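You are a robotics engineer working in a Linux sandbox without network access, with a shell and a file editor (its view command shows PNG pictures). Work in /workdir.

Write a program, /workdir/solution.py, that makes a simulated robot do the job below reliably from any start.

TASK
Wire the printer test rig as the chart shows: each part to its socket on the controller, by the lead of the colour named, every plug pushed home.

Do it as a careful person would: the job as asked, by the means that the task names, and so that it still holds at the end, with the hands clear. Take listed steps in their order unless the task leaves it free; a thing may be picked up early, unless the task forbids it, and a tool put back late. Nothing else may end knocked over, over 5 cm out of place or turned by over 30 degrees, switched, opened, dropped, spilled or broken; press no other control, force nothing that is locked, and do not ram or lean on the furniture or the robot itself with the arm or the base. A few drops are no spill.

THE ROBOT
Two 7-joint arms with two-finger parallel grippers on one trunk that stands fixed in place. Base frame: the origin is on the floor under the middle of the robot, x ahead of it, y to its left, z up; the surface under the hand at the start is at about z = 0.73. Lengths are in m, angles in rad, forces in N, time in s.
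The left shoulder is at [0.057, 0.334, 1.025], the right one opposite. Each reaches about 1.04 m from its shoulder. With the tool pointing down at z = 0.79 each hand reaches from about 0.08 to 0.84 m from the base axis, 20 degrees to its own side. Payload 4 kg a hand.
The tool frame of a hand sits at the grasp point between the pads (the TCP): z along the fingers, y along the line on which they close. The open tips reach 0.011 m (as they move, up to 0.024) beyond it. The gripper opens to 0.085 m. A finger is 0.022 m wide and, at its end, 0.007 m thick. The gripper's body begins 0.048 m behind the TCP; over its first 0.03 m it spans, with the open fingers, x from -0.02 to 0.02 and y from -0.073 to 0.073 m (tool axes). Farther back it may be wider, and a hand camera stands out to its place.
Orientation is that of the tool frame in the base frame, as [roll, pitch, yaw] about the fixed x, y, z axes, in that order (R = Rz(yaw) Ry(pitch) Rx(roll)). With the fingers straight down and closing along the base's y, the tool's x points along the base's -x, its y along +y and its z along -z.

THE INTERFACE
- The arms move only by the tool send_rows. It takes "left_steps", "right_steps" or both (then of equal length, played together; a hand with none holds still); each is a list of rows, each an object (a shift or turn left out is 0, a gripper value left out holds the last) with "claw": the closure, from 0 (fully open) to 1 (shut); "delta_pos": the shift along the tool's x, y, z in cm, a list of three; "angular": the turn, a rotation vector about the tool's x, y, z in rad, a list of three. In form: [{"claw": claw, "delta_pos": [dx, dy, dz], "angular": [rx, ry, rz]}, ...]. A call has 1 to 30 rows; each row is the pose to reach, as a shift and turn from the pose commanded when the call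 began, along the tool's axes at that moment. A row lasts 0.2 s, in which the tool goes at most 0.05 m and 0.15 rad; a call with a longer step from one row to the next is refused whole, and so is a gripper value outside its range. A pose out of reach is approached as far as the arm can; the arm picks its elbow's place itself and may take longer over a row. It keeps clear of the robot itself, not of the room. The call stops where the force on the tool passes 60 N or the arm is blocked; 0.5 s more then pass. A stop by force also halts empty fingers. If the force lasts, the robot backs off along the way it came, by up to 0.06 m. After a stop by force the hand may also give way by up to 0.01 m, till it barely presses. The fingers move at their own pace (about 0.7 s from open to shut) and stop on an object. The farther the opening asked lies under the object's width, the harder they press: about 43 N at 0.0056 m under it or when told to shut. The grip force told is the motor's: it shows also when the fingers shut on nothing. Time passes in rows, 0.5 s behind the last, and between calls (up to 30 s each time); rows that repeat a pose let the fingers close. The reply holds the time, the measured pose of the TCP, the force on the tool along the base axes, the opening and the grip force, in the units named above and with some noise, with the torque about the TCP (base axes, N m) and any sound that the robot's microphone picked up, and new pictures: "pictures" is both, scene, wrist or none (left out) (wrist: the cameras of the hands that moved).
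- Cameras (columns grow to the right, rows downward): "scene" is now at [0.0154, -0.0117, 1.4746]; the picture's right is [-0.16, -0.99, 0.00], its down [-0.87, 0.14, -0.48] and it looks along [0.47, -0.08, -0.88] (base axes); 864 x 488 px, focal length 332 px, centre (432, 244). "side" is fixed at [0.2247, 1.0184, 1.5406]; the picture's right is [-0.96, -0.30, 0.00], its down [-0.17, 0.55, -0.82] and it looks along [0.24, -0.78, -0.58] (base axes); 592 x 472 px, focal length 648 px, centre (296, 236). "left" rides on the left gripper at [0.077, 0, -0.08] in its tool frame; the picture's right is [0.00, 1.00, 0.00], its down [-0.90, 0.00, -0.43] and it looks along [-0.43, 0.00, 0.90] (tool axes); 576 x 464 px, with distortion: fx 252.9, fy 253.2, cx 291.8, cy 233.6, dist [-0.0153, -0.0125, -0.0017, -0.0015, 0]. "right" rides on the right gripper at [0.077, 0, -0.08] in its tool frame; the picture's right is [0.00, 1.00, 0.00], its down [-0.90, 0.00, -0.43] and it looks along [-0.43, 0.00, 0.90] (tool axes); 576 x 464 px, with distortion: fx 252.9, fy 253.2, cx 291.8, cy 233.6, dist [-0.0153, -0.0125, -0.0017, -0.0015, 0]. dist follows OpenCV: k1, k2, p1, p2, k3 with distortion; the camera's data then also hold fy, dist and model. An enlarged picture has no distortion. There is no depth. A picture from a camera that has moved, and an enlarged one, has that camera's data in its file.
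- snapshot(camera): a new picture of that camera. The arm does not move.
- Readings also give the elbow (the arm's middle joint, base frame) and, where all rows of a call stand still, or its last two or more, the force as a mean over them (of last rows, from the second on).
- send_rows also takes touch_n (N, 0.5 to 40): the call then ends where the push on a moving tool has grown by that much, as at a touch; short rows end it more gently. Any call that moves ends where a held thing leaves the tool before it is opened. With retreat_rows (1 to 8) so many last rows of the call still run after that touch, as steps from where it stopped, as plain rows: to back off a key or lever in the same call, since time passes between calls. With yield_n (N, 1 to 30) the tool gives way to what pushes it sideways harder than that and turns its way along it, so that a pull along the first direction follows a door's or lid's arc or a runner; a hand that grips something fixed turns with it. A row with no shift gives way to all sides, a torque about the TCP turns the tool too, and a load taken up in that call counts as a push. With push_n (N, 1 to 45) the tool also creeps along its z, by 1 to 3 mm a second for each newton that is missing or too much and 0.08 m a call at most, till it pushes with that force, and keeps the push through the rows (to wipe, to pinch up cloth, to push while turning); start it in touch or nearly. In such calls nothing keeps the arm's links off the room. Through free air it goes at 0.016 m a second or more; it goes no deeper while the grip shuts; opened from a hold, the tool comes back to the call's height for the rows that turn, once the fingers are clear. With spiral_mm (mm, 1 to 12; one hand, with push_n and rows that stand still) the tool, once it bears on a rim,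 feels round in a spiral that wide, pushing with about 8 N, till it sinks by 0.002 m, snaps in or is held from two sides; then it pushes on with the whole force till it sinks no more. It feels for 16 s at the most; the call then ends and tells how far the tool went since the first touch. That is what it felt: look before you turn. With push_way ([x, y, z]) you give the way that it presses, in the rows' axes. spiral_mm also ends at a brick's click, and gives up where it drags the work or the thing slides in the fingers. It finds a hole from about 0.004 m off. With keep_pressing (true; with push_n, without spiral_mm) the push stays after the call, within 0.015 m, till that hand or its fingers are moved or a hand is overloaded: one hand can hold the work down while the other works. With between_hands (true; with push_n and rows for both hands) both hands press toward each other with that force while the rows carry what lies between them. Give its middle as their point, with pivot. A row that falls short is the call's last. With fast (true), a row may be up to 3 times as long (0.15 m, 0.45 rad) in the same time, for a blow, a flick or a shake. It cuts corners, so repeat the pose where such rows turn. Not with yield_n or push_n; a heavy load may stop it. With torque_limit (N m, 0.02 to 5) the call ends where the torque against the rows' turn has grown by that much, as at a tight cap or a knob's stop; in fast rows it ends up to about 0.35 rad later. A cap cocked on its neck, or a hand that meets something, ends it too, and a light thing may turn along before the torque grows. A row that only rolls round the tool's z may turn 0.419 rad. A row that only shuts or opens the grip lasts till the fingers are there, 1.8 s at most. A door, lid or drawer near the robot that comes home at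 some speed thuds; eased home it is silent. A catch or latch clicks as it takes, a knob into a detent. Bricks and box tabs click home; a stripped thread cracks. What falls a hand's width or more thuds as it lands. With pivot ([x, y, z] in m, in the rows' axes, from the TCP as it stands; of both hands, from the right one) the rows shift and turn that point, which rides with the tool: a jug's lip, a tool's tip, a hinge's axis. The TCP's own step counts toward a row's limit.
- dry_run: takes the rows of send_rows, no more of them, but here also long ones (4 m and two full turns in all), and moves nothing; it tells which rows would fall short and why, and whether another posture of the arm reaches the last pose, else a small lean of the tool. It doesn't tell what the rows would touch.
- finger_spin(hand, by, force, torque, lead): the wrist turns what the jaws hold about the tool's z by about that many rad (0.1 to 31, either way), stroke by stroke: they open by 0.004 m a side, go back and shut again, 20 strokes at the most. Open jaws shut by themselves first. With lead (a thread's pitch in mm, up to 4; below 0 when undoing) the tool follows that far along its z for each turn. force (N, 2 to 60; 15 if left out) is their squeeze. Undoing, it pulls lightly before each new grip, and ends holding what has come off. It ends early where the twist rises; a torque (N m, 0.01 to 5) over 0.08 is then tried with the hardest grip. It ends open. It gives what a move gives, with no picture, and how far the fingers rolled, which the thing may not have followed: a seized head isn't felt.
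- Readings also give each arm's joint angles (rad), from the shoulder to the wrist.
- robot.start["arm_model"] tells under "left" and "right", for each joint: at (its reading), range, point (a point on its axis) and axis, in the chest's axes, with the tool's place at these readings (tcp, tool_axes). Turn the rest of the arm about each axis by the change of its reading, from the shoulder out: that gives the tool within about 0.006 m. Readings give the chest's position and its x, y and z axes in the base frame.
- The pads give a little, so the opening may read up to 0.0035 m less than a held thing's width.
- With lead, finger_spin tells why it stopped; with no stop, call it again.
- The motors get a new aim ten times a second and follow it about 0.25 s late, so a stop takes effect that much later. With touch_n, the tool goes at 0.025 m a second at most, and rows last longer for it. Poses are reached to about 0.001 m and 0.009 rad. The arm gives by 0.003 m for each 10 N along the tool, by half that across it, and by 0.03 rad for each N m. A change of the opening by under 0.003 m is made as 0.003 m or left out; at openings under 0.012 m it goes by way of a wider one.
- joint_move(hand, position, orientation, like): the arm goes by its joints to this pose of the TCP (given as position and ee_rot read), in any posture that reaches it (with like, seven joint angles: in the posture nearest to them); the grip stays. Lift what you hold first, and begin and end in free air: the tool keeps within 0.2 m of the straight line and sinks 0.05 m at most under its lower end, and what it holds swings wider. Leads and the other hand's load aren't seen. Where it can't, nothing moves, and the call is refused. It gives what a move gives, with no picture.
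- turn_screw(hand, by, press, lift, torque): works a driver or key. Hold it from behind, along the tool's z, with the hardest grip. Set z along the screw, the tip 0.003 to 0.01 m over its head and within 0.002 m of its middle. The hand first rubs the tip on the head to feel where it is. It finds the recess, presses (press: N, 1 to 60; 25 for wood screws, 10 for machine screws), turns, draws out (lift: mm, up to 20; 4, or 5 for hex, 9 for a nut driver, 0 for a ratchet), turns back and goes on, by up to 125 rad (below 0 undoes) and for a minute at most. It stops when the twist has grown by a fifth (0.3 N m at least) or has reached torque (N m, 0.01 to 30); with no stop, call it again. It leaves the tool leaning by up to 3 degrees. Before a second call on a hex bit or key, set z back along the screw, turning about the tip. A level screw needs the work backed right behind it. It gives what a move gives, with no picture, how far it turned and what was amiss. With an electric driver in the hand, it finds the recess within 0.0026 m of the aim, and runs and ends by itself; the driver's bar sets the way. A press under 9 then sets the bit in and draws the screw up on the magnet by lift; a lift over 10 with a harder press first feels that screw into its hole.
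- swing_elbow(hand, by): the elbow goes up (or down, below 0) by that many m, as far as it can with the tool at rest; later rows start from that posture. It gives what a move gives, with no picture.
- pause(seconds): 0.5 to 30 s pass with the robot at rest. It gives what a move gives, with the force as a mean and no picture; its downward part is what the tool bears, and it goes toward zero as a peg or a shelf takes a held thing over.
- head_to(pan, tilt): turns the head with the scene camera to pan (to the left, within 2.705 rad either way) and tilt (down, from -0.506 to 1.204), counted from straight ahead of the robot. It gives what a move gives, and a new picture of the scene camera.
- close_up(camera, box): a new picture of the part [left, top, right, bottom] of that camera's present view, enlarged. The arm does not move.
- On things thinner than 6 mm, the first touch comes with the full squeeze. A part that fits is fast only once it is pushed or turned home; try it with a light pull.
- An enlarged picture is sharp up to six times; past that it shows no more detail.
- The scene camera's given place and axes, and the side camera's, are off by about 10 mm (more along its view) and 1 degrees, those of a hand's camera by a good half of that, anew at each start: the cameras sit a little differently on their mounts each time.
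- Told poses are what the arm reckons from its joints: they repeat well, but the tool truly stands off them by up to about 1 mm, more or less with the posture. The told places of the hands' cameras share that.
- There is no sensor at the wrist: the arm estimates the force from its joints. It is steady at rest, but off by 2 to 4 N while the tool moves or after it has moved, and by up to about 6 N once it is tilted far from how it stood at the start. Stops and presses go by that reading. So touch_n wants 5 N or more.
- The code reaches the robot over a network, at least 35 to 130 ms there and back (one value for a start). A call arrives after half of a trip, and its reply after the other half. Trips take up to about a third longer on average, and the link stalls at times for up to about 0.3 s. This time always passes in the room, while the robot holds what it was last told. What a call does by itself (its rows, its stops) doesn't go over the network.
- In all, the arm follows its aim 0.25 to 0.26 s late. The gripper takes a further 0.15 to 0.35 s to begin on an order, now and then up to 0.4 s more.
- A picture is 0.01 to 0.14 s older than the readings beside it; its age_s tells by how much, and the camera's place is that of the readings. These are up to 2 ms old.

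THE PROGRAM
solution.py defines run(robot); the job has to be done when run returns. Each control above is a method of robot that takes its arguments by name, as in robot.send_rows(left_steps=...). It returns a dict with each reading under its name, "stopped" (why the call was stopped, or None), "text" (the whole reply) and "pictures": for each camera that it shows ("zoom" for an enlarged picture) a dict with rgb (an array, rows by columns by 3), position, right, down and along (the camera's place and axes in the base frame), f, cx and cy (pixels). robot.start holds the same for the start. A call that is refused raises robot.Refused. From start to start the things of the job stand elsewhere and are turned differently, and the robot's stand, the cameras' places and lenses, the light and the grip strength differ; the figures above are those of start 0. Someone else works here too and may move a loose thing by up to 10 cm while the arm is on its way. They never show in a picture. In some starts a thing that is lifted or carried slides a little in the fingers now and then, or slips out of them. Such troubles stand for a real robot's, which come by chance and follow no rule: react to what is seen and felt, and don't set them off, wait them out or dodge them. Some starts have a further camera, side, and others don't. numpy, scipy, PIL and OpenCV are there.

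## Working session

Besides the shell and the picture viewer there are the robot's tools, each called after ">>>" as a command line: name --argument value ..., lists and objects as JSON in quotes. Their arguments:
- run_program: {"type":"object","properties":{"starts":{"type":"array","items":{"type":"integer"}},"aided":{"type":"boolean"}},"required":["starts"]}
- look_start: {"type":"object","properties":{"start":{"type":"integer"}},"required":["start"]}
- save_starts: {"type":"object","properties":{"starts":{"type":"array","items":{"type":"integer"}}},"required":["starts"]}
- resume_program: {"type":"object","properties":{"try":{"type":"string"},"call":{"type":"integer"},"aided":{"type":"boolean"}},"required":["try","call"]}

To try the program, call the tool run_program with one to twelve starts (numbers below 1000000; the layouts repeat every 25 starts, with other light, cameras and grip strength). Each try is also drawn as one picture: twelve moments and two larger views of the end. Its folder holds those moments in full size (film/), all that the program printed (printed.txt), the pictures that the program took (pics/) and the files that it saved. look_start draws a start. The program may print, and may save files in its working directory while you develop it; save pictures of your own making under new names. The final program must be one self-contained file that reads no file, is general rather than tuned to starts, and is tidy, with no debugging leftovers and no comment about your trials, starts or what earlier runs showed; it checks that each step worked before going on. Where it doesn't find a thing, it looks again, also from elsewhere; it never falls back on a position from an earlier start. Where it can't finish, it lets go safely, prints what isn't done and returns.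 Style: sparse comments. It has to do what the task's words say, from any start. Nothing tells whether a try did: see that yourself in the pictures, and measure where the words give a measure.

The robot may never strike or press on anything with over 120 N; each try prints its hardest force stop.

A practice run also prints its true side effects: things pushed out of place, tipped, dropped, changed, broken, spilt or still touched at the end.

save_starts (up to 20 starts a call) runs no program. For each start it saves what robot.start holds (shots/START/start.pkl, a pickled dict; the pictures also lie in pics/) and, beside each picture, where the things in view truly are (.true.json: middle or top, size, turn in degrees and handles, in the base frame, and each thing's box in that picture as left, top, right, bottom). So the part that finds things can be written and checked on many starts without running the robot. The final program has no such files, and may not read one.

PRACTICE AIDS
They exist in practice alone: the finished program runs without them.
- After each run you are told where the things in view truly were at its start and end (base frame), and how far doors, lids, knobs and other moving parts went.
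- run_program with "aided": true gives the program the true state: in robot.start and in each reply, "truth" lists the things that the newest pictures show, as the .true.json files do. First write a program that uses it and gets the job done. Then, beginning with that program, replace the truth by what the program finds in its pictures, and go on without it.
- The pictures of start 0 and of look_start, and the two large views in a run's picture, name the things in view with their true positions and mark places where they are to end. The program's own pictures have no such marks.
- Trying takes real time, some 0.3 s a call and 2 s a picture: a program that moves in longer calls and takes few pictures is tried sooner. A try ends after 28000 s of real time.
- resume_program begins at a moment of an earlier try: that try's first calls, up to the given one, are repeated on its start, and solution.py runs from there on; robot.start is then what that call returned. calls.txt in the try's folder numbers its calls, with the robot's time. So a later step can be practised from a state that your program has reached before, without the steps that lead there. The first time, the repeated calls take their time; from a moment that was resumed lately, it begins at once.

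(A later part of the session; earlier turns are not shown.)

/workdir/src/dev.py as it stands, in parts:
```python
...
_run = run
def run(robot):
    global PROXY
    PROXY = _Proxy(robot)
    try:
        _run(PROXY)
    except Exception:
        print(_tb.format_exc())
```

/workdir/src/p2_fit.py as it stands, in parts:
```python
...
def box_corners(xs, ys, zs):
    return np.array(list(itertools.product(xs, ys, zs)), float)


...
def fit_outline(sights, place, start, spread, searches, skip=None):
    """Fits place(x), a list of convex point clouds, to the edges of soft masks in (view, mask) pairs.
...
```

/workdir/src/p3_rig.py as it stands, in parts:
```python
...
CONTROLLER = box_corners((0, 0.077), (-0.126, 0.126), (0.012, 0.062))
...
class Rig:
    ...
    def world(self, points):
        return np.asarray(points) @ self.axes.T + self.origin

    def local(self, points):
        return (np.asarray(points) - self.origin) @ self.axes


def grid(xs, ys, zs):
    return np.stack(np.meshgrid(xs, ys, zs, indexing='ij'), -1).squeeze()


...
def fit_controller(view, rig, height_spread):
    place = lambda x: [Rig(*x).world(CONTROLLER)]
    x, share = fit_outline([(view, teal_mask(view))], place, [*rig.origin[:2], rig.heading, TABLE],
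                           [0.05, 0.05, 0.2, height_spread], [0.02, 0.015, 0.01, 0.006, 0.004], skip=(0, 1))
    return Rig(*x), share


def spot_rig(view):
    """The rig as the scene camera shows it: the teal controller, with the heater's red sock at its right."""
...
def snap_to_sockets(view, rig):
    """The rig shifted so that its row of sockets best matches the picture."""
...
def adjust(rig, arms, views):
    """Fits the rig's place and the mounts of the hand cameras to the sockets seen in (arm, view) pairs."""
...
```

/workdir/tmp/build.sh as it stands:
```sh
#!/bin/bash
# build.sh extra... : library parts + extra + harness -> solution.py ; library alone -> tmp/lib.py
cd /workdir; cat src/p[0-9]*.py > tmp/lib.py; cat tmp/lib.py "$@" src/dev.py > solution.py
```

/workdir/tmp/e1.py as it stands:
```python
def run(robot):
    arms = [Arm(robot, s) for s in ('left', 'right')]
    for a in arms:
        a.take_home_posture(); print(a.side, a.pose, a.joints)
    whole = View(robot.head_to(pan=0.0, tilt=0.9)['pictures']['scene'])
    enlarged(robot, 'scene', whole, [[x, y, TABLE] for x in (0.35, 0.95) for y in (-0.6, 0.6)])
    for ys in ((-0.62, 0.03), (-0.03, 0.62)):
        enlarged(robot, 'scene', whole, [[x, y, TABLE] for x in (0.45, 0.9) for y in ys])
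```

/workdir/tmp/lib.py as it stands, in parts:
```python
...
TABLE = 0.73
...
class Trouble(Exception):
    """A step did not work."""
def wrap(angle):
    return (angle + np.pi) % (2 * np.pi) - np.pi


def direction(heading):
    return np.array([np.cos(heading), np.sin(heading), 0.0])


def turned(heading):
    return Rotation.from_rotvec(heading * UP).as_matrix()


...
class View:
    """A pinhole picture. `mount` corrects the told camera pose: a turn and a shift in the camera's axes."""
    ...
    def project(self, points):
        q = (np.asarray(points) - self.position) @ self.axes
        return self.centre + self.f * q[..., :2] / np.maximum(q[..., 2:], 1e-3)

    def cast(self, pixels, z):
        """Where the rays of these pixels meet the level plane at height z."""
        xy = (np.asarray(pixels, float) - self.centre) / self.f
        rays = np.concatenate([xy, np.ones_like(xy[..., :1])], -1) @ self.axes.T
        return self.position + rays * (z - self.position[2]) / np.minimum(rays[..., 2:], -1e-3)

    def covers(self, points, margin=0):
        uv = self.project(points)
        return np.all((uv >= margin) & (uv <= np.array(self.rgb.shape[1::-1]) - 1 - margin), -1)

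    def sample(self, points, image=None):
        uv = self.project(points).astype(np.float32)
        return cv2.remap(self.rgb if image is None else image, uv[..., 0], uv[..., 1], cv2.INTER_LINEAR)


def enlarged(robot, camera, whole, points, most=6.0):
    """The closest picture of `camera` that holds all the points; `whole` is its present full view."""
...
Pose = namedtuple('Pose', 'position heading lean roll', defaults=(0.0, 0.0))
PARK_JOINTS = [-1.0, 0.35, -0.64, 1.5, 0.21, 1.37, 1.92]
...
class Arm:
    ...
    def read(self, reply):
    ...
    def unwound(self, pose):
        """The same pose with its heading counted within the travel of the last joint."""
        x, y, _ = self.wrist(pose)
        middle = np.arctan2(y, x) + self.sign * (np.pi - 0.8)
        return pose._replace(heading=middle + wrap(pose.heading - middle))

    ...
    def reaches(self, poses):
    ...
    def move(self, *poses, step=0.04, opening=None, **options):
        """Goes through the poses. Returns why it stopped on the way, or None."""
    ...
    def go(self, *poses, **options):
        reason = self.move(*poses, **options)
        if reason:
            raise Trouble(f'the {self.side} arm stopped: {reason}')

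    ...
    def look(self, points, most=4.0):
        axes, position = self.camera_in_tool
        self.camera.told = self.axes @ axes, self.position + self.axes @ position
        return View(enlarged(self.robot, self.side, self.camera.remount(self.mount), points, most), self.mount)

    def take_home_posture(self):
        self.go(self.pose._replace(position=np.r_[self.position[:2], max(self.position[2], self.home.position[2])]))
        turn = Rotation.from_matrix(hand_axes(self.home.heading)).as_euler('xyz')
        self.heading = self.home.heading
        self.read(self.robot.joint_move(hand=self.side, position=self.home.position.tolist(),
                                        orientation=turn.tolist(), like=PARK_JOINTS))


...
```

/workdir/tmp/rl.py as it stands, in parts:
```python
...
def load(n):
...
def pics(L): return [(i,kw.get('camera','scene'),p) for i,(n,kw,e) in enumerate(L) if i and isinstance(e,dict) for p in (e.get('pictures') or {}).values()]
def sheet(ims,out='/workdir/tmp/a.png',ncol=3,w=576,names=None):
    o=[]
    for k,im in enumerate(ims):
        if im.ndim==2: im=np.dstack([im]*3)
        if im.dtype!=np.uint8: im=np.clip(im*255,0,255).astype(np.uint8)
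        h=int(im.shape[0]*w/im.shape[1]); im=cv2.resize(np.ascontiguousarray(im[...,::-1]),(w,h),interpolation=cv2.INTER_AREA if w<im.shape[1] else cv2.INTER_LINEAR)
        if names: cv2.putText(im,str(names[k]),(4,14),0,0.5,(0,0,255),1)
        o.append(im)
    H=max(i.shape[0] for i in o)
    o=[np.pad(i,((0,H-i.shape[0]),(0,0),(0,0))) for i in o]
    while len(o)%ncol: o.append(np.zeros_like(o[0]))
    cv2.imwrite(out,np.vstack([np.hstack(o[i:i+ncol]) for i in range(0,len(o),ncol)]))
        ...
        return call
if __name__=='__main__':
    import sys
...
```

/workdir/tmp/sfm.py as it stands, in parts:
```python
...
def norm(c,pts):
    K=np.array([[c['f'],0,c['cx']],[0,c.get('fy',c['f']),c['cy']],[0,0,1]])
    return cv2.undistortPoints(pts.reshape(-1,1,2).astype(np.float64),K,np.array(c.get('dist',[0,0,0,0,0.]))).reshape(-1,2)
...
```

```bash
cd /workdir; cat > src/p4_plugs.py <<'E'

# ---------------------------------------------------------------- the leads

HUES = {'red': 2, 'orange': 25, 'yellow': 52, 'green': 132, 'blue': 218, 'purple': 262}
HALF_BODY = np.array([0.013, 0.009, 0.007])
CELL = 0.001

Plug = namedtuple('Plug', 'colour position heading on_side score')


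def plug_shape():
    """The rounded body and the cable's boot, as convex point clouds; x points to the tip."""
    ball = box_corners(*[(0, 1)] * 3)[1:]
    ball /= np.linalg.norm(ball, axis=1)[:, None]
    body = (box_corners(*[(-1, 1)] * 3)[:, None] * (HALF_BODY - 0.002 + 0.002 * ball)).reshape(-1, 3)
    ring = np.array([[0, np.cos(a), np.sin(a)] for a in np.arange(12) * np.pi / 6])
    return body, np.vstack([0.0045 * ring - [0.013, 0, 0], 0.003 * ring - [0.021, 0, 0]])


BODY, BOOT = plug_shape()
CABLE_STUB = box_corners((-0.033, -0.021), (-0.002, 0.002), (-0.003, 0.001))
FIXTURES = [box_corners((-0.023, 0.084), (-0.36, 0.36), (0, 0.012)), CONTROLLER,
            box_corners((0.005, 0.035), (-0.33, -0.3), (0.05, 0.11))] + [
    box_corners((0, 0.045), (y - 0.021, y + 0.021), (0.012, 0.062)) for y in (-0.315, -0.245, -0.175, 0.175, 0.245, 0.315)]


def plug_axes(heading, on_side=False, pitch=0.0):
    return Rotation.from_euler('ZYX', [heading, pitch, np.pi / 2 * on_side]).as_matrix()


def chroma(image):
    """Colourfulness as a complex number whose angle is the hue."""
    r, g, b = np.moveaxis(image, -1, 0)
    return (r - (g + b) / 2 + 0.866j * (g - b)) / (image.max(-1) + 0.15)


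def hue_gap(tint, colour):
    return np.abs(wrap(np.angle(tint) - np.radians(HUES[colour])))


class TableMap:
    """The table in front of the rig as seen from above, a millimetre to a cell, with the cells of each lead."""

    def __init__(self, views, rig, xs, ys):
        self.rig, self.eye = rig, rig.local(views[0].position)
        self.cells = grid(np.arange(*xs, CELL), np.arange(*ys, CELL), [HALF_BODY[2]])
        points = rig.world(self.cells)
        self.image = np.zeros(self.cells.shape, np.uint8)
        self.seen = np.zeros(self.cells.shape[:2], bool)
        for view in views:
            inside = view.covers(points, 1)
            sharp = cv2.GaussianBlur(view.rgb, (0, 0), max(0.5, 0.4 * CELL * view.f / (self.eye[2] * 1.2)))
            self.image[inside] = view.sample(points, sharp)[inside]
            self.seen |= inside
        self.seen &= ~cv2.dilate(self.silhouette(FIXTURES), np.ones((7, 7))).astype(bool)
        tint = chroma(self.image / self.table_colour())
        self.tint = np.where(self.seen, tint, 0)
        nearest = np.argmin([hue_gap(self.tint, c) for c in HUES], 0)
        strength = np.clip((np.abs(self.tint) - 0.1) / 0.1, 0, 1).astype(np.float32)
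        self.masks = {c: strength * (nearest == n) for n, c in enumerate(HUES)}

    def table_colour(self):
        usual = np.median(self.image[self.seen], 0) if self.seen.any() else np.full(3, 128.0)
        plain = self.seen & (np.abs(chroma(self.image / usual)) < 0.17) & (self.image[..., 1] > 0.45 * usual[1])
        weight = cv2.erode(plain.astype(np.float32), np.ones((3, 3)))[..., None]
        total = cv2.blur(cv2.blur(np.dstack([self.image * weight, weight]), (31, 31)), (31, 31))
        return (total[..., :3] + 0.01 * usual) / (total[..., 3:] + 0.01)

    def index(self, points):
        return (np.asarray(points)[..., :2] - self.cells[0, 0, :2]) / CELL

    def silhouette(self, parts, corner=(0, 0), shape=None):
        out = np.zeros(shape or self.seen.shape, np.uint8)
        for part in parts:
            rays = part - self.eye
            flat = self.eye + rays * (HALF_BODY[2] - self.eye[2]) / np.minimum(rays[:, 2:], -0.01)
            hull = cv2.convexHull(np.round((self.index(flat) - corner)[:, ::-1] * 8).astype(np.int32))
            cv2.fillConvexPoly(out, hull, 1, shift=3)
        return out

    def match_plug(self, colour, cell):
        """The best placing of a plug's silhouette on the cells of this colour near the given one."""
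        half, slack = 45, 7
        padded = np.pad((self.masks[colour] - 0.5) * self.seen, half + slack).astype(np.float32)
        window = padded[cell[0]:cell[0] + 2 * (half + slack) + 1, cell[1]:cell[1] + 2 * (half + slack) + 1]
        centre, best = self.cells[tuple(cell)], None
        for heading in np.arange(-np.pi, np.pi, np.pi / 24):
            body, boot, stub = (p @ turned(heading).T + centre for p in (BODY, BOOT, CABLE_STUB))
            solid, whole = (self.silhouette(p, cell - half, (2 * half + 1,) * 2) for p in ([body], [body, boot, stub]))
            rim = cv2.dilate(solid, np.ones((9, 9))) & ~cv2.dilate(whole, np.ones((2, 2)))
            template = whole + 1.5 * (whole - solid) - rim
            scores = cv2.matchTemplate(window, template.astype(np.float32), cv2.TM_CCORR) * 2 / np.abs(template).sum()
            if best is None or scores.max() > best.score:
                shift = (np.array(np.unravel_index(scores.argmax(), scores.shape)) - slack) * CELL
                best = Plug(colour, centre + [*shift, 0], heading, False, float(scores.max()))
        return best

    def plugs(self, colour):
        """The loose plugs of a colour, in the rig frame, the clearest first."""
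        bulk, found = cv2.GaussianBlur(self.masks[colour].astype(np.float32), (0, 0), 5), []
        for _ in range(6):
            cell = np.array(np.unravel_index(bulk.argmax(), bulk.shape))
            if bulk.max() < 0.55:
                break
            plug = self.match_plug(colour, cell)
            bulk[np.linalg.norm(self.cells - self.cells[tuple(cell)], axis=-1) < 0.017] = 0
            if plug.score > 0.45 and all(np.linalg.norm(plug.position - p.position) > 0.016 for p in found):
                found.append(plug)
        return sorted(found, key=lambda p: -p.score)

E
tmp/build.sh tmp/e1.py; cat > tmp/t3.py <<'E'
import sys,time; sys.path.insert(0,'/workdir/tmp')
from rl import *; from lib import *
COL={'red':(255,0,0),'orange':(255,140,0),'yellow':(255,255,0),'green':(0,200,0),'blue':(0,90,255),'purple':(170,0,255)}
def draw(m,plugs):
    im=m.image.copy(); lab=np.zeros(im.shape)
    for c in COL: lab+=m.masks[c][...,None]*COL[c]
    lab[~m.seen]=60; lab=lab.astype(np.uint8)
    for p in plugs:
        a=m.index(p.position)[::-1]; b=m.index(p.position+0.03*direction(p.heading))[::-1]
        cv2.line(lab,tuple(a.astype(int)),tuple(b.astype(int)),(255,255,255),1); cv2.circle(lab,tuple(a.astype(int)),2,(255,255,255),-1)
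    return im[::-1,::-1],lab[::-1,::-1]
if __name__=='__main__':
  ims=[]
  for s in range(12):
    L=load(f'7_{s}'); P=pics(L); v=View(P[1][2]); rig=spot_rig(v); rig,_=fit_controller(v,rig,0.01)
    t=time.time(); m=TableMap([View(P[2][2]),View(P[3][2])],rig,(-.36,0),(-.56,.56))
    pl=[p for c in HUES for p in m.plugs(c)]
    print(s,round(time.time()-t,1),' '.join(f"{p.colour[0]}{p.score:.2f}/{np.degrees(np.angle(m.tint[tuple(m.index(p.position).round().astype(int))])):.0f}/{abs(m.tint[tuple(m.index(p.position).round().astype(int))]):.2f}" for p in pl))
    if s in (1,3,4,6): ims+=draw(m,pl)
  sheet(ims,ncol=2,w=900)
E
python3 tmp/t3.py
```

```text
0 1.9 r0.94/1/0.56 r0.93/0/0.54 o0.94/23/0.46 o0.93/24/0.49 y0.95/52/0.59 y0.95/52/0.58 g0.84/134/0.26 g0.80/134/0.24 b0.95/-140/0.52 b0.94/-139/0.51 p0.95/-101/0.39 p0.95/-103/0.40
1 1.8 r0.83/1/0.54 r0.83/1/0.54 o0.85/31/0.38 o0.83/33/0.34 o0.57/31/0.38 o0.56/32/0.34 y0.82/64/0.41 y0.53/47/0.30 g0.66/129/0.29 g0.65/129/0.28 b0.85/-140/0.46 b0.83/-140/0.46 p0.71/-99/0.33 p0.70/-99/0.33
2 1.9 r0.81/1/0.56 r0.80/1/0.54 o0.89/25/0.48 o0.84/25/0.46 y0.85/54/0.53 y0.83/53/0.54 g0.67/130/0.29 g0.66/130/0.28 b0.92/-140/0.50 b0.90/-140/0.50 p0.79/-99/0.36 p0.78/-100/0.37
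3 1.9 r0.83/2/0.58 r0.77/1/0.57 o0.93/27/0.49 o0.89/27/0.49 y0.84/59/0.40 y0.80/62/0.35 g0.73/130/0.32 g0.72/129/0.33 b0.90/-141/0.50 b0.87/-141/0.50 p0.75/-98/0.35 p0.73/-97/0.34
4 1.5 r0.94/1/0.52 r0.91/0/0.52 y0.84/64/0.44 y0.78/72/0.32 g0.83/128/0.31 g0.81/133/0.29 b0.91/-142/0.52 b0.91/-142/0.52 p0.92/-99/0.39 p0.90/-98/0.39
5 1.8 r0.90/1/0.61 r0.90/2/0.59 o0.98/25/0.53 o0.96/25/0.52 y0.95/52/0.60 y0.94/52/0.61 g0.83/131/0.29 g0.82/131/0.31 b0.90/-139/0.53 b0.89/-138/0.53 p0.88/-101/0.39 p0.85/-100/0.39
6 1.7 r0.92/1/0.58 r0.91/0/0.57 o0.94/25/0.51 o0.93/24/0.49 y0.97/52/0.58 y0.96/52/0.59 g0.84/130/0.29 g0.83/132/0.28 b0.97/-140/0.51 b0.93/-139/0.52 p0.90/-101/0.39 p0.89/-101/0.39
7 1.6 r0.91/1/0.59 r0.90/1/0.60 o0.93/26/0.53 o0.91/26/0.53 y0.92/53/0.57 y0.92/53/0.57 g0.84/134/0.27 g0.84/133/0.29 b0.96/-140/0.52 b0.95/-141/0.52 p0.95/-102/0.39 p0.95/-100/0.39
8 1.7 r0.97/1/0.59 r0.96/1/0.57 o0.98/26/0.53 o0.98/26/0.51 y0.92/53/0.57 y0.92/52/0.57 g0.82/133/0.28 g0.81/131/0.29 b0.96/-139/0.52 b0.96/-140/0.53 p0.89/-100/0.39 p0.86/-101/0.38
9 1.6 r0.84/-1/0.56 r0.82/1/0.56 o0.91/25/0.52 o0.89/25/0.53 y0.83/51/0.52 y0.82/51/0.52 g0.72/131/0.32 g0.69/131/0.33 b0.92/-140/0.48 b0.89/-139/0.47 p0.72/-102/0.35 p0.70/-102/0.34
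10 1.9 r0.78/1/0.55 r0.78/1/0.55 o0.90/27/0.48 o0.88/27/0.46 y0.81/54/0.49 y0.80/54/0.48 g0.72/133/0.31 g0.71/133/0.30 b0.89/-139/0.45 b0.86/-140/0.45 p0.74/-99/0.32 p0.74/-99/0.33
11 1.6 r0.99/1/0.58 r0.97/1/0.58 o0.94/25/0.53 o0.93/26/0.51 y0.97/53/0.57 y0.95/53/0.58 g0.83/133/0.29 g0.81/132/0.30 b0.97/-140/0.52 b0.97/-140/0.52 p0.90/-99/0.38 p0.88/-100/0.38
```

View /workdir/tmp/a.png

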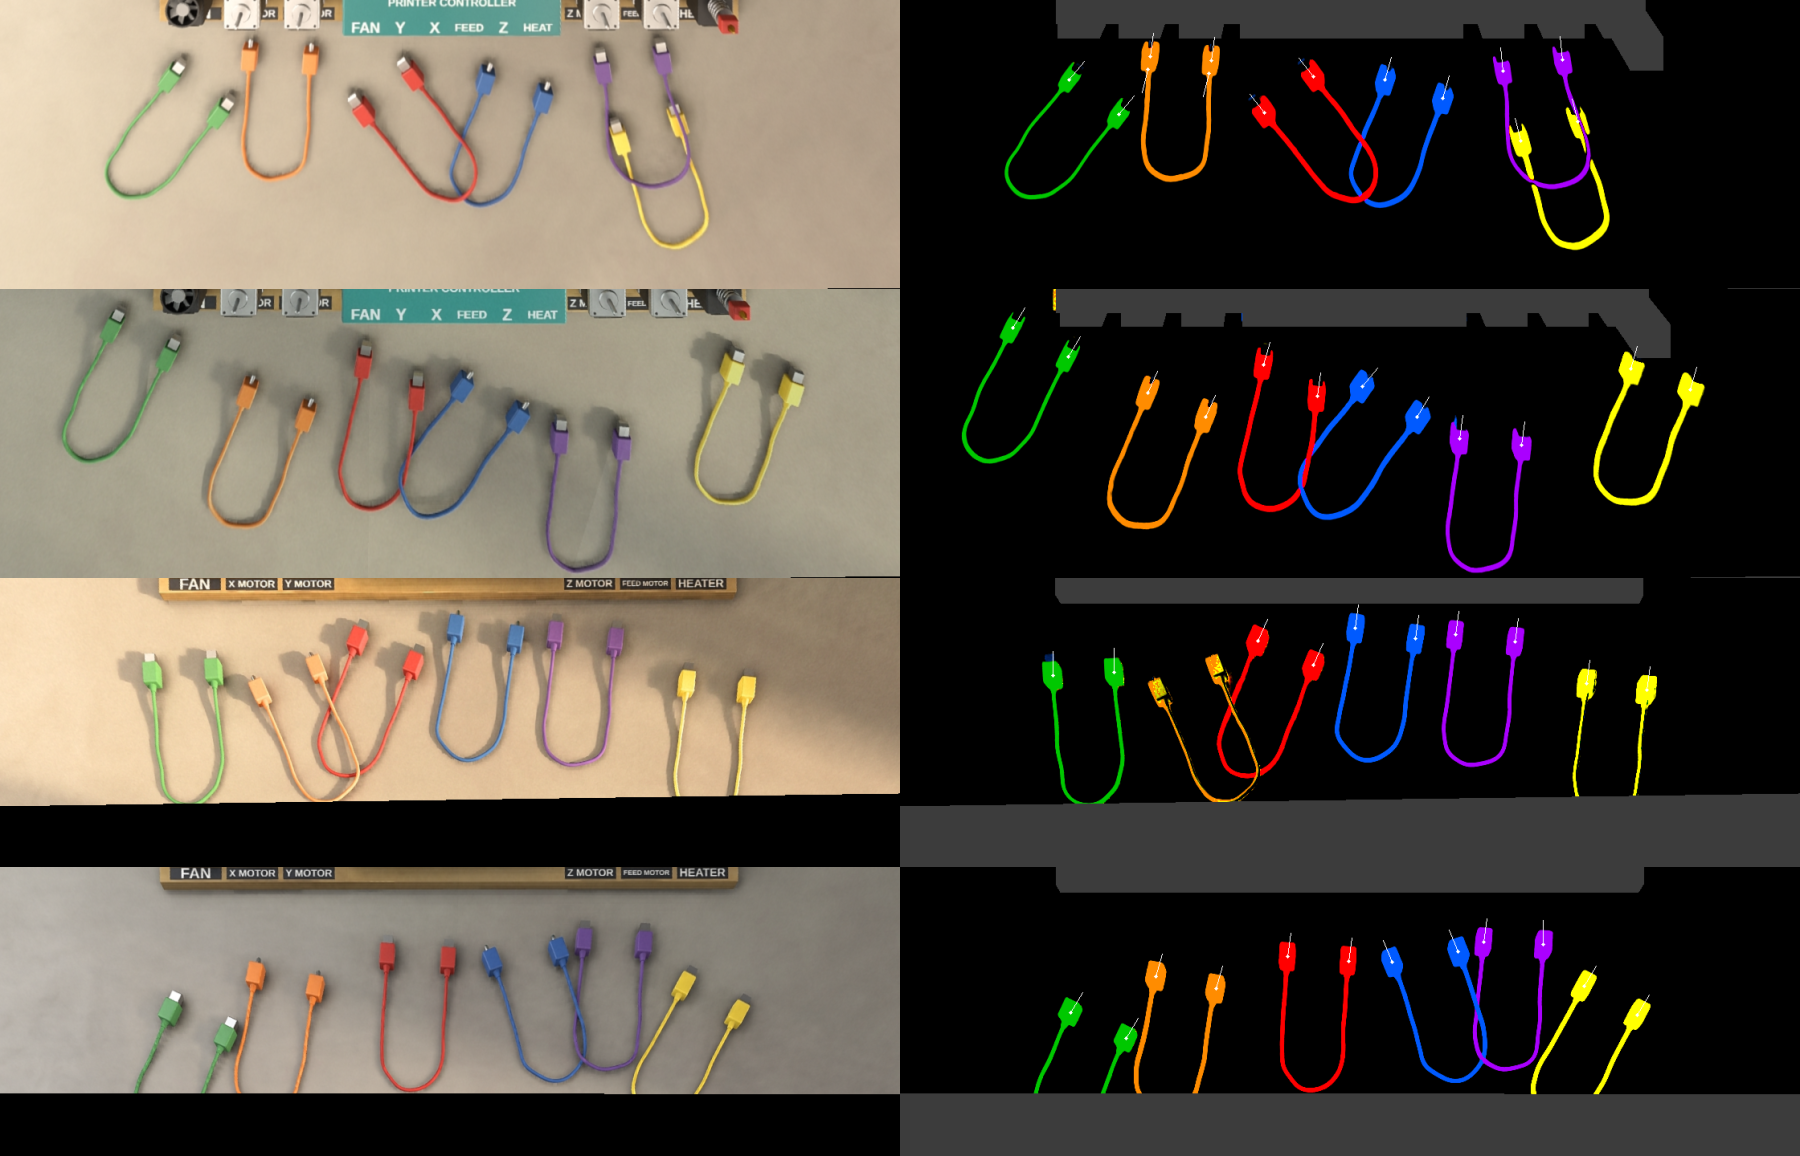

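```bash
cd /workdir; python3 - <<'E'
s=open('src/p4_plugs.py').read()
s=s.replace('''def hue_gap(''','''def tint_against(image, table):
    """Chroma relative to the table's colour. Channels burnt out on a coloured thing count as brighter than they read."""
    ratio = image / table
    burnt = np.clip((image - 240.0) / 12, 0, 1) * np.clip((0.92 - ratio.min(-1, keepdims=True)) / 0.1, 0, 1)
    return chroma(ratio + burnt * np.maximum([1.3, 1.2, 1.2] - ratio, 0))


def hue_gap(''')
s=s.replace("""        tint = chroma(self.image / self.table_colour())
        self.tint = np.where(self.seen, tint, 0)
""","""        self.table = self.table_colour()
        self.tint = np.where(self.seen, tint_against(self.image, self.table), 0)
""")
s=s.replace("CABLE_STUB =","TIP = box_corners((0.013, 0.026), (-0.006, 0.006), (-0.004, 0.004))\nCABLE_STUB =")
a=s.index("    def match_plug")
s=s[:a]+'''    def cover(self, plug, parts=(BODY, BOOT), **window):
        return self.silhouette([p @ turned(plug.heading).T + plug.position for p in parts], **window)

    def match_plug(self, colour, mask, cell):
        """The best placing of a plug's silhouette on the mask near the given cell."""
        half, slack = 45, 8
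        padded = np.pad((mask - 0.5) * self.seen, half + slack).astype(np.float32)
        patch = padded[cell[0]:cell[0] + 2 * (half + slack) + 1, cell[1]:cell[1] + 2 * (half + slack) + 1]
        window, best = {'corner': cell - half, 'shape': (2 * half + 1,) * 2}, None
        for heading in np.arange(-np.pi, np.pi, np.pi / 24):
            plug = Plug(colour, self.cells[tuple(cell)], heading, False, 0)
            body, whole, tip = (self.cover(plug, p, **window) for p in ([BODY], [BODY, BOOT, CABLE_STUB], [TIP]))
            rim = cv2.dilate(body, np.ones((9, 9))) & ~cv2.dilate(whole, np.ones((2, 2)))
            template = (whole + 1.5 * (whole - body)) * (1 - tip) - rim
            scores = cv2.matchTemplate(patch, template.astype(np.float32), cv2.TM_CCORR) * 2 / np.abs(template).sum()
            if best is None or scores.max() > best.score:
                shift = (np.array(np.unravel_index(scores.argmax(), scores.shape)) - slack) * CELL
                best = plug._replace(position=plug.position + [*shift, 0], score=float(scores.max()))
        return best

    def plugs(self, colour):
        """The loose plugs of a colour, in the rig frame, the clearest first."""
        mask, found = self.masks[colour].astype(np.float32), []
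        for _ in range(5):
            bulk = cv2.GaussianBlur(mask, (0, 0), 5)
            if bulk.max() < 0.5:
                break
            cell = np.array(np.unravel_index(bulk.argmax(), bulk.shape))
            plug = self.match_plug(colour, mask, cell)
            mask *= 1 - cv2.dilate(self.cover(plug), np.ones((5, 5)))
            if plug.score > 0.4:
                found.append(plug)
        return sorted(found, key=lambda p: -p.score)

    def lies_on(self, upper, lower):
        """Whether one lead hides a piece of another."""
        top, under = ((self.masks[c] > 0.5).astype(np.uint8) for c in (upper, lower))
        under = cv2.morphologyEx(under, cv2.MORPH_OPEN, np.ones((2, 2)))
        bridged = cv2.morphologyEx(under, cv2.MORPH_CLOSE, cv2.getStructuringElement(cv2.MORPH_ELLIPSE, (3, 3)))
        count, pieces = cv2.connectedComponents(bridged)
        sizes = np.bincount(pieces.ravel())
        near = sum(cv2.dilate((pieces == n).astype(np.uint8), np.ones((11, 11))) for n in range(1, count) if sizes[n] > 60)
        return np.sum((near > 1) & (top > 0)) > 5


def lead_mask(view, table, centre, axes, colour):
    """A soft mask of the colour that the picture shows where the plug is expected; None if that is not its colour."""
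    tint = tint_against(cv2.GaussianBlur(view.rgb.astype(np.float32), (0, 0), 1.0), table)
    inside = np.zeros(tint.shape, np.uint8)
    cv2.fillConvexPoly(inside, cv2.convexHull(view.project(0.8 * BODY @ axes.T + centre).astype(np.int32)), 1)
    own = tint[(inside > 0) & (hue_gap(tint, colour) < 0.4) & (np.abs(tint) > 0.1)]
    if len(own) < 0.3 * max(inside.sum(), 50):
        return None
    along = np.exp(-1j * np.angle(own.sum()))
    strength = lambda t: (t * along).real - 2 * np.maximum(np.abs((t * along).imag) - 0.02, 0)
    return np.clip(strength(tint) / max(np.percentile(strength(own), 30), 0.1), 0, 1).astype(np.float32)


def fit_plug(view, table, plug, may_roll=True):
    """Refines a plug that lies on the table, in the base frame; its score is the share of its outline that was found."""
    mask = lead_mask(view, table, plug.position, plug_axes(plug.heading), plug.colour)
    if mask is None:
        return plug._replace(score=0.0)
    fits = []
    for on_side in (False, True) if may_roll else (plug.on_side,):
        z = TABLE + HALF_BODY[2 - on_side]
        place = lambda x: [p @ plug_axes(x[2], on_side).T + [x[0], x[1], z] for p in (BODY, BOOT)]
        x, share = fit_outline([(view, mask)], place, [*plug.position[:2], plug.heading], [0.01, 0.01, 0.4],
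                               [0.008, 0.006, 0.004, 0.003, 0.002, 0.002, 0.002])
        fits.append(Plug(plug.colour, np.array([x[0], x[1], z]), x[2], on_side, share))
    return max(fits, key=lambda p: p.score)

'''
open('src/p4_plugs.py','w').write(s)
E
cat > src/p5_bench.py <<'E'

# ---------------------------------------------------------------- looking round

class Bench:
    """Knows where the rig is, and takes the arms to and from the table in front of it."""

    def __init__(self, robot):
        self.robot = robot
        self.arms = [Arm(robot, side) for side in ('left', 'right')]
        self.rig = self.rig_as_seen = self.scene = None

    def waypoint(self, pose):
        x, y, _ = self.rig.local(pose.position)
        return pose._replace(position=self.rig.world([min(0.8 * x, -0.05), 0.85 * y, 0.19]))

    def route(self, arm, pose):
        at_home = np.linalg.norm(arm.position - arm.home.position) < 0.03
        return [self.waypoint(pose), pose] if at_home else [pose]

    def park(self, arm):
        if np.linalg.norm(arm.position - arm.home.position) < 0.03:
            return
        level = arm.pose._replace(roll=0.0)
        lifted = level._replace(position=np.r_[arm.position[:2], max(arm.position[2], TABLE + 0.1)])
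        arm.move(lifted, self.waypoint(level), arm.home)
        if np.linalg.norm(arm.position - arm.home.position) > 0.02 or np.abs(arm.joints - PARK_JOINTS).max() > 0.5:
            arm.take_home_posture()

    def find_rig(self):
        for pan, tilt in ((0, 0.9), (0, 0.7), (0.5, 0.9), (-0.5, 0.9), (0, 1.1)):
            self.scene = View(self.robot.head_to(pan=pan, tilt=tilt)['pictures']['scene'])
            ahead = self.scene.cast(self.scene.centre, TABLE)
            rig = spot_rig(View(enlarged(self.robot, 'scene', self.scene, ahead + box_corners((-0.3, 0.35), (-0.6, 0.6), [0]))))
            if rig is not None:
                around = rig.world(1.5 * CONTROLLER)
                self.rig_as_seen, _ = fit_controller(View(enlarged(self.robot, 'scene', self.scene, around)), rig, 0.01)
                self.rig = rig
                return
        raise Trouble('the rig was not found')

    def view_sockets(self, arm, point, swings, leans, whole=False):
        """A hand camera's picture of the sockets from the first of these hand attitudes that is in reach."""
        for swing, lean in itertools.product(swings, leans):
            pose = arm.unwound(Pose(self.rig.world(point), self.rig.heading + arm.sign * swing, lean))
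            if arm.reaches(self.route(arm, pose)):
                arm.go(*self.route(arm, pose), opening=0.085)
                middle = self.rig.local(pose.position + 0.04 * direction(pose.heading))[1]
                half = 0.4 if whole else 0.11
                return [(arm, arm.look(self.rig.world(box_corners([0], (middle - half, middle + half), (0.01, 0.05)))))]
        return []

    def survey(self):
        """Measures the rig's place, and how the hand cameras sit, from pictures of the sockets."""
        views = []
        for arm in self.arms:
            side = np.sign(self.rig.local(arm.home.position)[1])
            first = self.view_sockets(arm, [-0.06, 0.1 * side, 0.14], [0, 0.3], [0.15, 0.3, 0, 0.45, -0.15], whole=True)
            if first and not views:
                self.rig = snap_to_sockets(first[0][1], self.rig)
            views += first
            leans = [0, 0.15, 0.3, -0.15, 0.45]
            views += self.view_sockets(arm, [-0.05, 0.1 * side, 0.11], [0.7], leans)
            views += self.view_sockets(arm, [-0.05, 0.1 * side, 0.11], [-0.7, -0.35, -0.15], leans)
            views += self.view_sockets(arm, [-0.05, 0.18 * side, 0.085], [0, 0.3], [0.35, 0.2, 0, -0.15])
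            views += self.view_sockets(arm, [-0.045, 0.27 * side, 0.09], [0, 0.3], leans)
            self.park(arm)
        for _ in range(3):
            self.rig, gaps = adjust(self.rig, self.arms, views)
            print(len(views), len(gaps), np.percentile(gaps * 1000, [50, 90, 100]).round(2), self.rig.origin.round(4), round(self.rig.heading, 4))
        if np.sum(gaps < 0.0015) < 12:
            raise Trouble('the sockets were not found')

    def overview(self):
        for arm in self.arms:
            self.park(arm)
        rig = self.rig_as_seen
        tiles = [View(enlarged(self.robot, 'scene', self.scene, rig.world(box_corners((-0.36, 0), ys, [0]))))
                 for ys in ((-0.56, 0.01), (-0.01, 0.56))]
        return TableMap(tiles, rig, (-0.38, 0), (-0.58, 0.58))

E
cat > tmp/e2.py <<'E'
def run(robot):
    b = Bench(robot)
    for a in b.arms: a.take_home_posture()
    b.find_rig(); print('rig', b.rig.origin.round(4), round(b.rig.heading, 4)); b.survey()
    for a in b.arms: print(a.side, (a.mount * 1000).round(1))
    m = b.overview()
    for c in ('yellow', 'orange', 'green'):
        pl = m.plugs(c)
        if not pl: print('none', c); continue
        p = pl[0]; pos = b.rig.world(p.position); h = p.heading + b.rig.heading
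        arm = b.arms[0] if pos[1] > 0 else b.arms[1]
        for tw, lean in itertools.product((0, 0.3, 0.6), (0, -0.2, 0.2, -0.4)):
            hand = lambda z: arm.unwound(Pose(pos + [0, 0, z] - direction(h) * z * np.tan(lean), h + arm.sign * tw, lean))
            if arm.reaches(b.route(arm, hand(0.1)) + [hand(0.05)]): break
        arm.go(*b.route(arm, hand(0.1)), opening=0.085)
        v = arm.look(pos + box_corners((-0.1, 0.1), (-0.1, 0.1), [0]))
        w = TableMap([v], b.rig, (p.position[0] - 0.12, p.position[0] + 0.12), (p.position[1] - 0.12, p.position[1] + 0.12))
        q = min(w.plugs(c) or [p], key=lambda q: np.linalg.norm(q.position - p.position))
        table = w.table[tuple(w.index(q.position).astype(int))]
        q = q._replace(position=b.rig.world(q.position), heading=q.heading + b.rig.heading)
        f1 = fit_plug(v, table, q)
        arm.go(hand(0.05)); v = arm.look(pos + box_corners((-0.035, 0.035), (-0.035, 0.035), [0]))
        f2 = fit_plug(v, table, f1)
        tr = [t for t in arm.robot.snapshot(camera=arm.side).get('truth', []) if t['name'] == c + ' lead plug'] if 'truth' in robot.start and c != 'orange' else []
        T = min([np.array(t['centre']) - 0.0025 * direction(h) for t in tr] or [f2.position], key=lambda t: np.linalg.norm(t - pos))
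        print(c, arm.side, tw, lean, 'err', *[((x - T)[:2] * 1000).round(1) for x in (pos, q.position, f1.position, f2.position)], np.degrees([h, q.heading, f1.heading, f2.heading]).round(0), np.round([p.score, q.score, f1.score, f2.score], 2), f1.on_side, f2.on_side)
        b.park(arm)
E
python3 - <<'E'
s=open('/workdir/src/dev.py').read()
s=s.replace("""    try:
        _run(PROXY)
    except Exception:
        print(_tb.format_exc())""","""    import sys
    out = sys.stdout; sys.stdout = open('out.txt', 'w', buffering=1)
    try:
        _run(PROXY)
    except Exception:
        print(_tb.format_exc())
    finally:
        sys.stdout.close(); sys.stdout = out
    print(open('out.txt').read().strip().split('\\n')[-1][:200])""")
open('/workdir/src/dev.py','w').write(s)
E
tmp/build.sh tmp/e2.py; python3 tmp/t3.py | cut -c1-250 | sed -n '2p;4p;5p'
```

```text
1 1.2 r0.92/1/0.54 r0.91/2/0.54 o0.92/30/0.38 o0.89/33/0.34 y0.95/64/0.42 y0.68/40/0.22 g0.83/129/0.29 g0.82/128/0.28 b0.89/-140/0.46 b0.89/-140/0.46 p0.86/-99/0.33 p0.85/-100/0.33
3 1.2 r0.91/2/0.58 r0.87/1/0.57 o0.97/27/0.49 o0.94/27/0.49 y0.89/59/0.40 y0.86/65/0.31 g0.85/131/0.32 g0.85/129/0.33 b0.92/-141/0.50 b0.89/-140/0.49 p0.89/-98/0.35 p0.87/-98/0.34
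4 0.9 r0.93/1/0.52 r0.92/0/0.52 o0.46/38/0.25 y0.83/64/0.44 y0.76/72/0.32 g0.84/129/0.30 g0.82/133/0.29 b0.91/-142/0.52 b0.90/-142/0.52 p0.93/-99/0.39 p0.90/-98/0.39
```

>>> run_program --starts '[4,26]' --aided true

```text
start 4: the program ran to its end; ended at 82 s after 55 calls; force stops 0; side effects: none; picture: runs/008_start4/film.png
truly, at the start (base frame, m): blue test lead middle [0.524, -0.006, 0.733]; blue lead plug middle [0.627, 0.013, 0.737], turned -100.0 degrees; blue lead plug middle [0.614, -0.062, 0.737], turned -100.0 degrees; red test lead middle [0.506, 0.14, 0.733]; red lead plug middle [0.614, 0.135, 0.737], turned -113.0 degrees; red lead plug middle [0.583, 0.066, 0.737], turned -112.0 degrees; green test lead middle [0.474, 0.348, 0.733]; green lead plug middle [0.572, 0.391, 0.737], turned -87.0 degrees; green lead plug middle [0.575, 0.315, 0.737], turned -87.0 degrees; yellow test lead middle [0.455, -0.304, 0.733]; yellow lead plug middle [0.558, -0.277, 0.737], turned -96.0 degrees; yellow lead plug middle [0.55, -0.352, 0.737], turned -96.0 degrees; purple test lead middle [0.517, -0.138, 0.733]; purple lead plug middle [0.62, -0.112, 0.737], turned -97.0 degrees; purple lead plug middle [0.611, -0.187, 0.737], turned -97.0 degrees; orange test lead middle [0.471, 0.186, 0.734]
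truly, at the end (base frame, m): blue test lead middle [0.524, -0.006, 0.733]; blue lead plug middle [0.627, 0.013, 0.737], turned -100.0 degrees; blue lead plug middle [0.614, -0.062, 0.737], turned -100.0 degrees; red test lead middle [0.506, 0.14, 0.733]; red lead plug middle [0.614, 0.135, 0.737], turned -113.0 degrees; red lead plug middle [0.583, 0.066, 0.737], turned -112.0 degrees; green test lead middle [0.474, 0.348, 0.733]; green lead plug middle [0.572, 0.391, 0.737], turned -87.0 degrees; green lead plug middle [0.575, 0.315, 0.737], turned -87.0 degrees; yellow test lead middle [0.455, -0.304, 0.733]; yellow lead plug middle [0.558, -0.277, 0.737], turned -96.0 degrees; yellow lead plug middle [0.55, -0.352, 0.737], turned -96.0 degrees; purple test lead middle [0.517, -0.138, 0.733]; purple lead plug middle [0.62, -0.112, 0.737], turned -97.0 degrees; purple lead plug middle [0.611, -0.187, 0.737], turned -97.0 degrees; orange test lead middle [0.471, 0.186, 0.734]
green left 0 0 err [ 1.  -2.4] [ 1.  -1.4] [ 0.3 -0.4] [ 0.1 -0.3] [-0. -0.  3.  3.] [0.84 0.86 0.9  0.94] False False

start 26: the program ran to its end; ended at 85 s after 64 calls; force stops 0; side effects: none; picture: runs/008_start26/film.png
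truly, at the start (base frame, m): blue test lead middle [0.813, 0.081, 0.733]; blue lead plug middle [0.708, 0.076, 0.737], turned 72.0 degrees; blue lead plug middle [0.732, 0.148, 0.737], turned 72.0 degrees; red test lead middle [0.805, 0.012, 0.735]; red lead plug middle [0.747, -0.078, 0.737], turned 126.0 degrees; red lead plug middle [0.702, -0.017, 0.737], turned 126.0 degrees; green test lead middle [0.807, -0.346, 0.733]; green lead plug middle [0.704, -0.316, 0.737], turned 53.0 degrees; green lead plug middle [0.749, -0.255, 0.737], turned 53.0 degrees; yellow test lead middle [0.865, 0.31, 0.733]; yellow lead plug middle [0.782, 0.244, 0.737], turned 107.0 degrees; yellow lead plug middle [0.759, 0.317, 0.737], turned 107.0 degrees; purple test lead middle [0.784, 0.277, 0.74]; purple lead plug middle [0.693, 0.222, 0.737], turned 99.0 degrees; purple lead plug middle [0.681, 0.297, 0.737], turned 99.0 degrees; orange test lead middle [0.779, -0.188, 0.733]
truly, at the end (base frame, m): blue test lead middle [0.813, 0.081, 0.733]; blue lead plug middle [0.708, 0.076, 0.737], turned 72.0 degrees; blue lead plug middle [0.732, 0.148, 0.737], turned 72.0 degrees; red test lead middle [0.805, 0.012, 0.735]; red lead plug middle [0.747, -0.078, 0.737], turned 126.0 degrees; red lead plug middle [0.702, -0.017, 0.737], turned 126.0 degrees; green test lead middle [0.807, -0.346, 0.733]; green lead plug middle [0.704, -0.316, 0.737], turned 53.0 degrees; green lead plug middle [0.749, -0.255, 0.737], turned 53.0 degrees; yellow test lead middle [0.865, 0.31, 0.733]; yellow lead plug middle [0.782, 0.244, 0.737], turned 107.0 degrees; yellow lead plug middle [0.759, 0.317, 0.737], turned 107.0 degrees; purple test lead middle [0.784, 0.277, 0.74]; purple lead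 plug middle [0.693, 0.222, 0.737], turned 99.0 degrees; purple lead plug middle [0.681, 0.297, 0.737], turned 99.0 degrees; orange test lead middle [0.779, -0.188, 0.733]
green right 0 0 err [ 1.9 -3.6] [-2.1 -0.6] [-1.3 -1.2] [-1.2 -1.4] [142. 142. 144. 143.] [0.86 0.92 0.91 0.95] False False
```

```bash
cd /workdir; cat runs/008_*/out.txt
```

```text
rig [0.5972 0.0134 0.7298] 3.1469
10 42 [0.13 0.36 0.74] [0.6099 0.0289 0.73  ] 3.1415
10 44 [0.14 0.39 0.6 ] [0.6099 0.0289 0.73  ] 3.1415
10 43 [0.14 0.4  0.6 ] [0.6099 0.0289 0.73  ] 3.1415
left [ 1.   9.8 -1.4 -1.2  0.7  0.9]
right [ -1.4  -3.7 -13.5   0.8   2.1   5.7]
   # 49 snapshot taken
yellow left 0 -0.2 err [ 0.5 -4.7] [-0.5 -0.7] [-0.9 -1.1] [-0.9 -0.8] [195. 195. 197. 197.] [0.97 0.95 0.62 0.85] False False
orange right 0 0 err [ 2.8 -0.6] [-0.2  1.4] [-0.6  0.1] [0. 0.] [172. 172. 176. 176.] [0.91 0.91 0.81 0.93] False False
   # 62 snapshot taken
green right 0 0 err [ 1.9 -3.6] [-2.1 -0.6] [-1.3 -1.2] [-1.2 -1.4] [142. 142. 144. 143.] [0.86 0.92 0.91 0.95] False False
rig [0.6893 0.0338 0.7301] -0.0134
10 29 [0.24 0.36 0.55] [0.6893 0.0189 0.73  ] -0.0016
10 47 [0.3  0.55 0.58] [0.6892 0.0195 0.73  ] -0.0011
10 47 [0.3  0.55 0.59] [0.6892 0.0195 0.73  ] -0.001
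left [10.2  2.   6.4  0.2 -2.5 -8.8]
right [6.2 8.9 0.4 1.7 4.2 4.3]
   # 47 snapshot taken
yellow right 0 0 err [1.3 1.3] [ 0.3 -1.7] [-0.4 -0.4] [-0.5 -0.4] [-8. -8. -7. -7.] [0.8  0.76 0.75 0.79] False False
none orange
   # 54 snapshot taken
green left 0 0 err [ 1.  -2.4] [ 1.  -1.4] [ 0.3 -0.4] [ 0.1 -0.3] [-0. -0.  3.  3.] [0.84 0.86 0.9  0.94] False False
```

```bash
cd /workdir; ls src runs | tr '\n' ' '; python3 tmp/rl.py 8_4; python3 - <<'E'
import sys; sys.path.insert(0,'/workdir/tmp')
from rl import *; from lib import *
P=pics(load('8_4')); Q=pics(load('8_26'))
sel=[P[3],P[8],P[-8],P[-6],P[-5],P[-2],Q[3],Q[-8],Q[-7]]
sheet([p['rgb'] for i,c,p in sel],ncol=3,w=500,names=[i for i,c,p in sel])
E
```

```text
runs: 002_start0 003_start0 004_start0 005_start0 006_start9 007_start0 007_start1 007_start10 007_start11 007_start2 007_start3 007_start4 007_start5 007_start6 007_start7 007_start8 007_start9 008_start26 008_start4  src: dev.py p1_base.py p2_fit.py p3_rig.py p4_plugs.py p5_bench.py [(5, 'scene'), (6, 'scene'), (7, 'scene'), (10, 'left'), (13, 'left'), (16, 'left'), (19, 'left'), (22, 'left'), (26, 'right'), (29, 'right'), (32, 'right'), (35, 'right'), (38, 'right'), (40, 'scene'), (41, 'scene'), (44, 'right'), (46, 'right'), (47, 'right'), (51, 'left'), (53, 'left'), (54, 'left')]
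```

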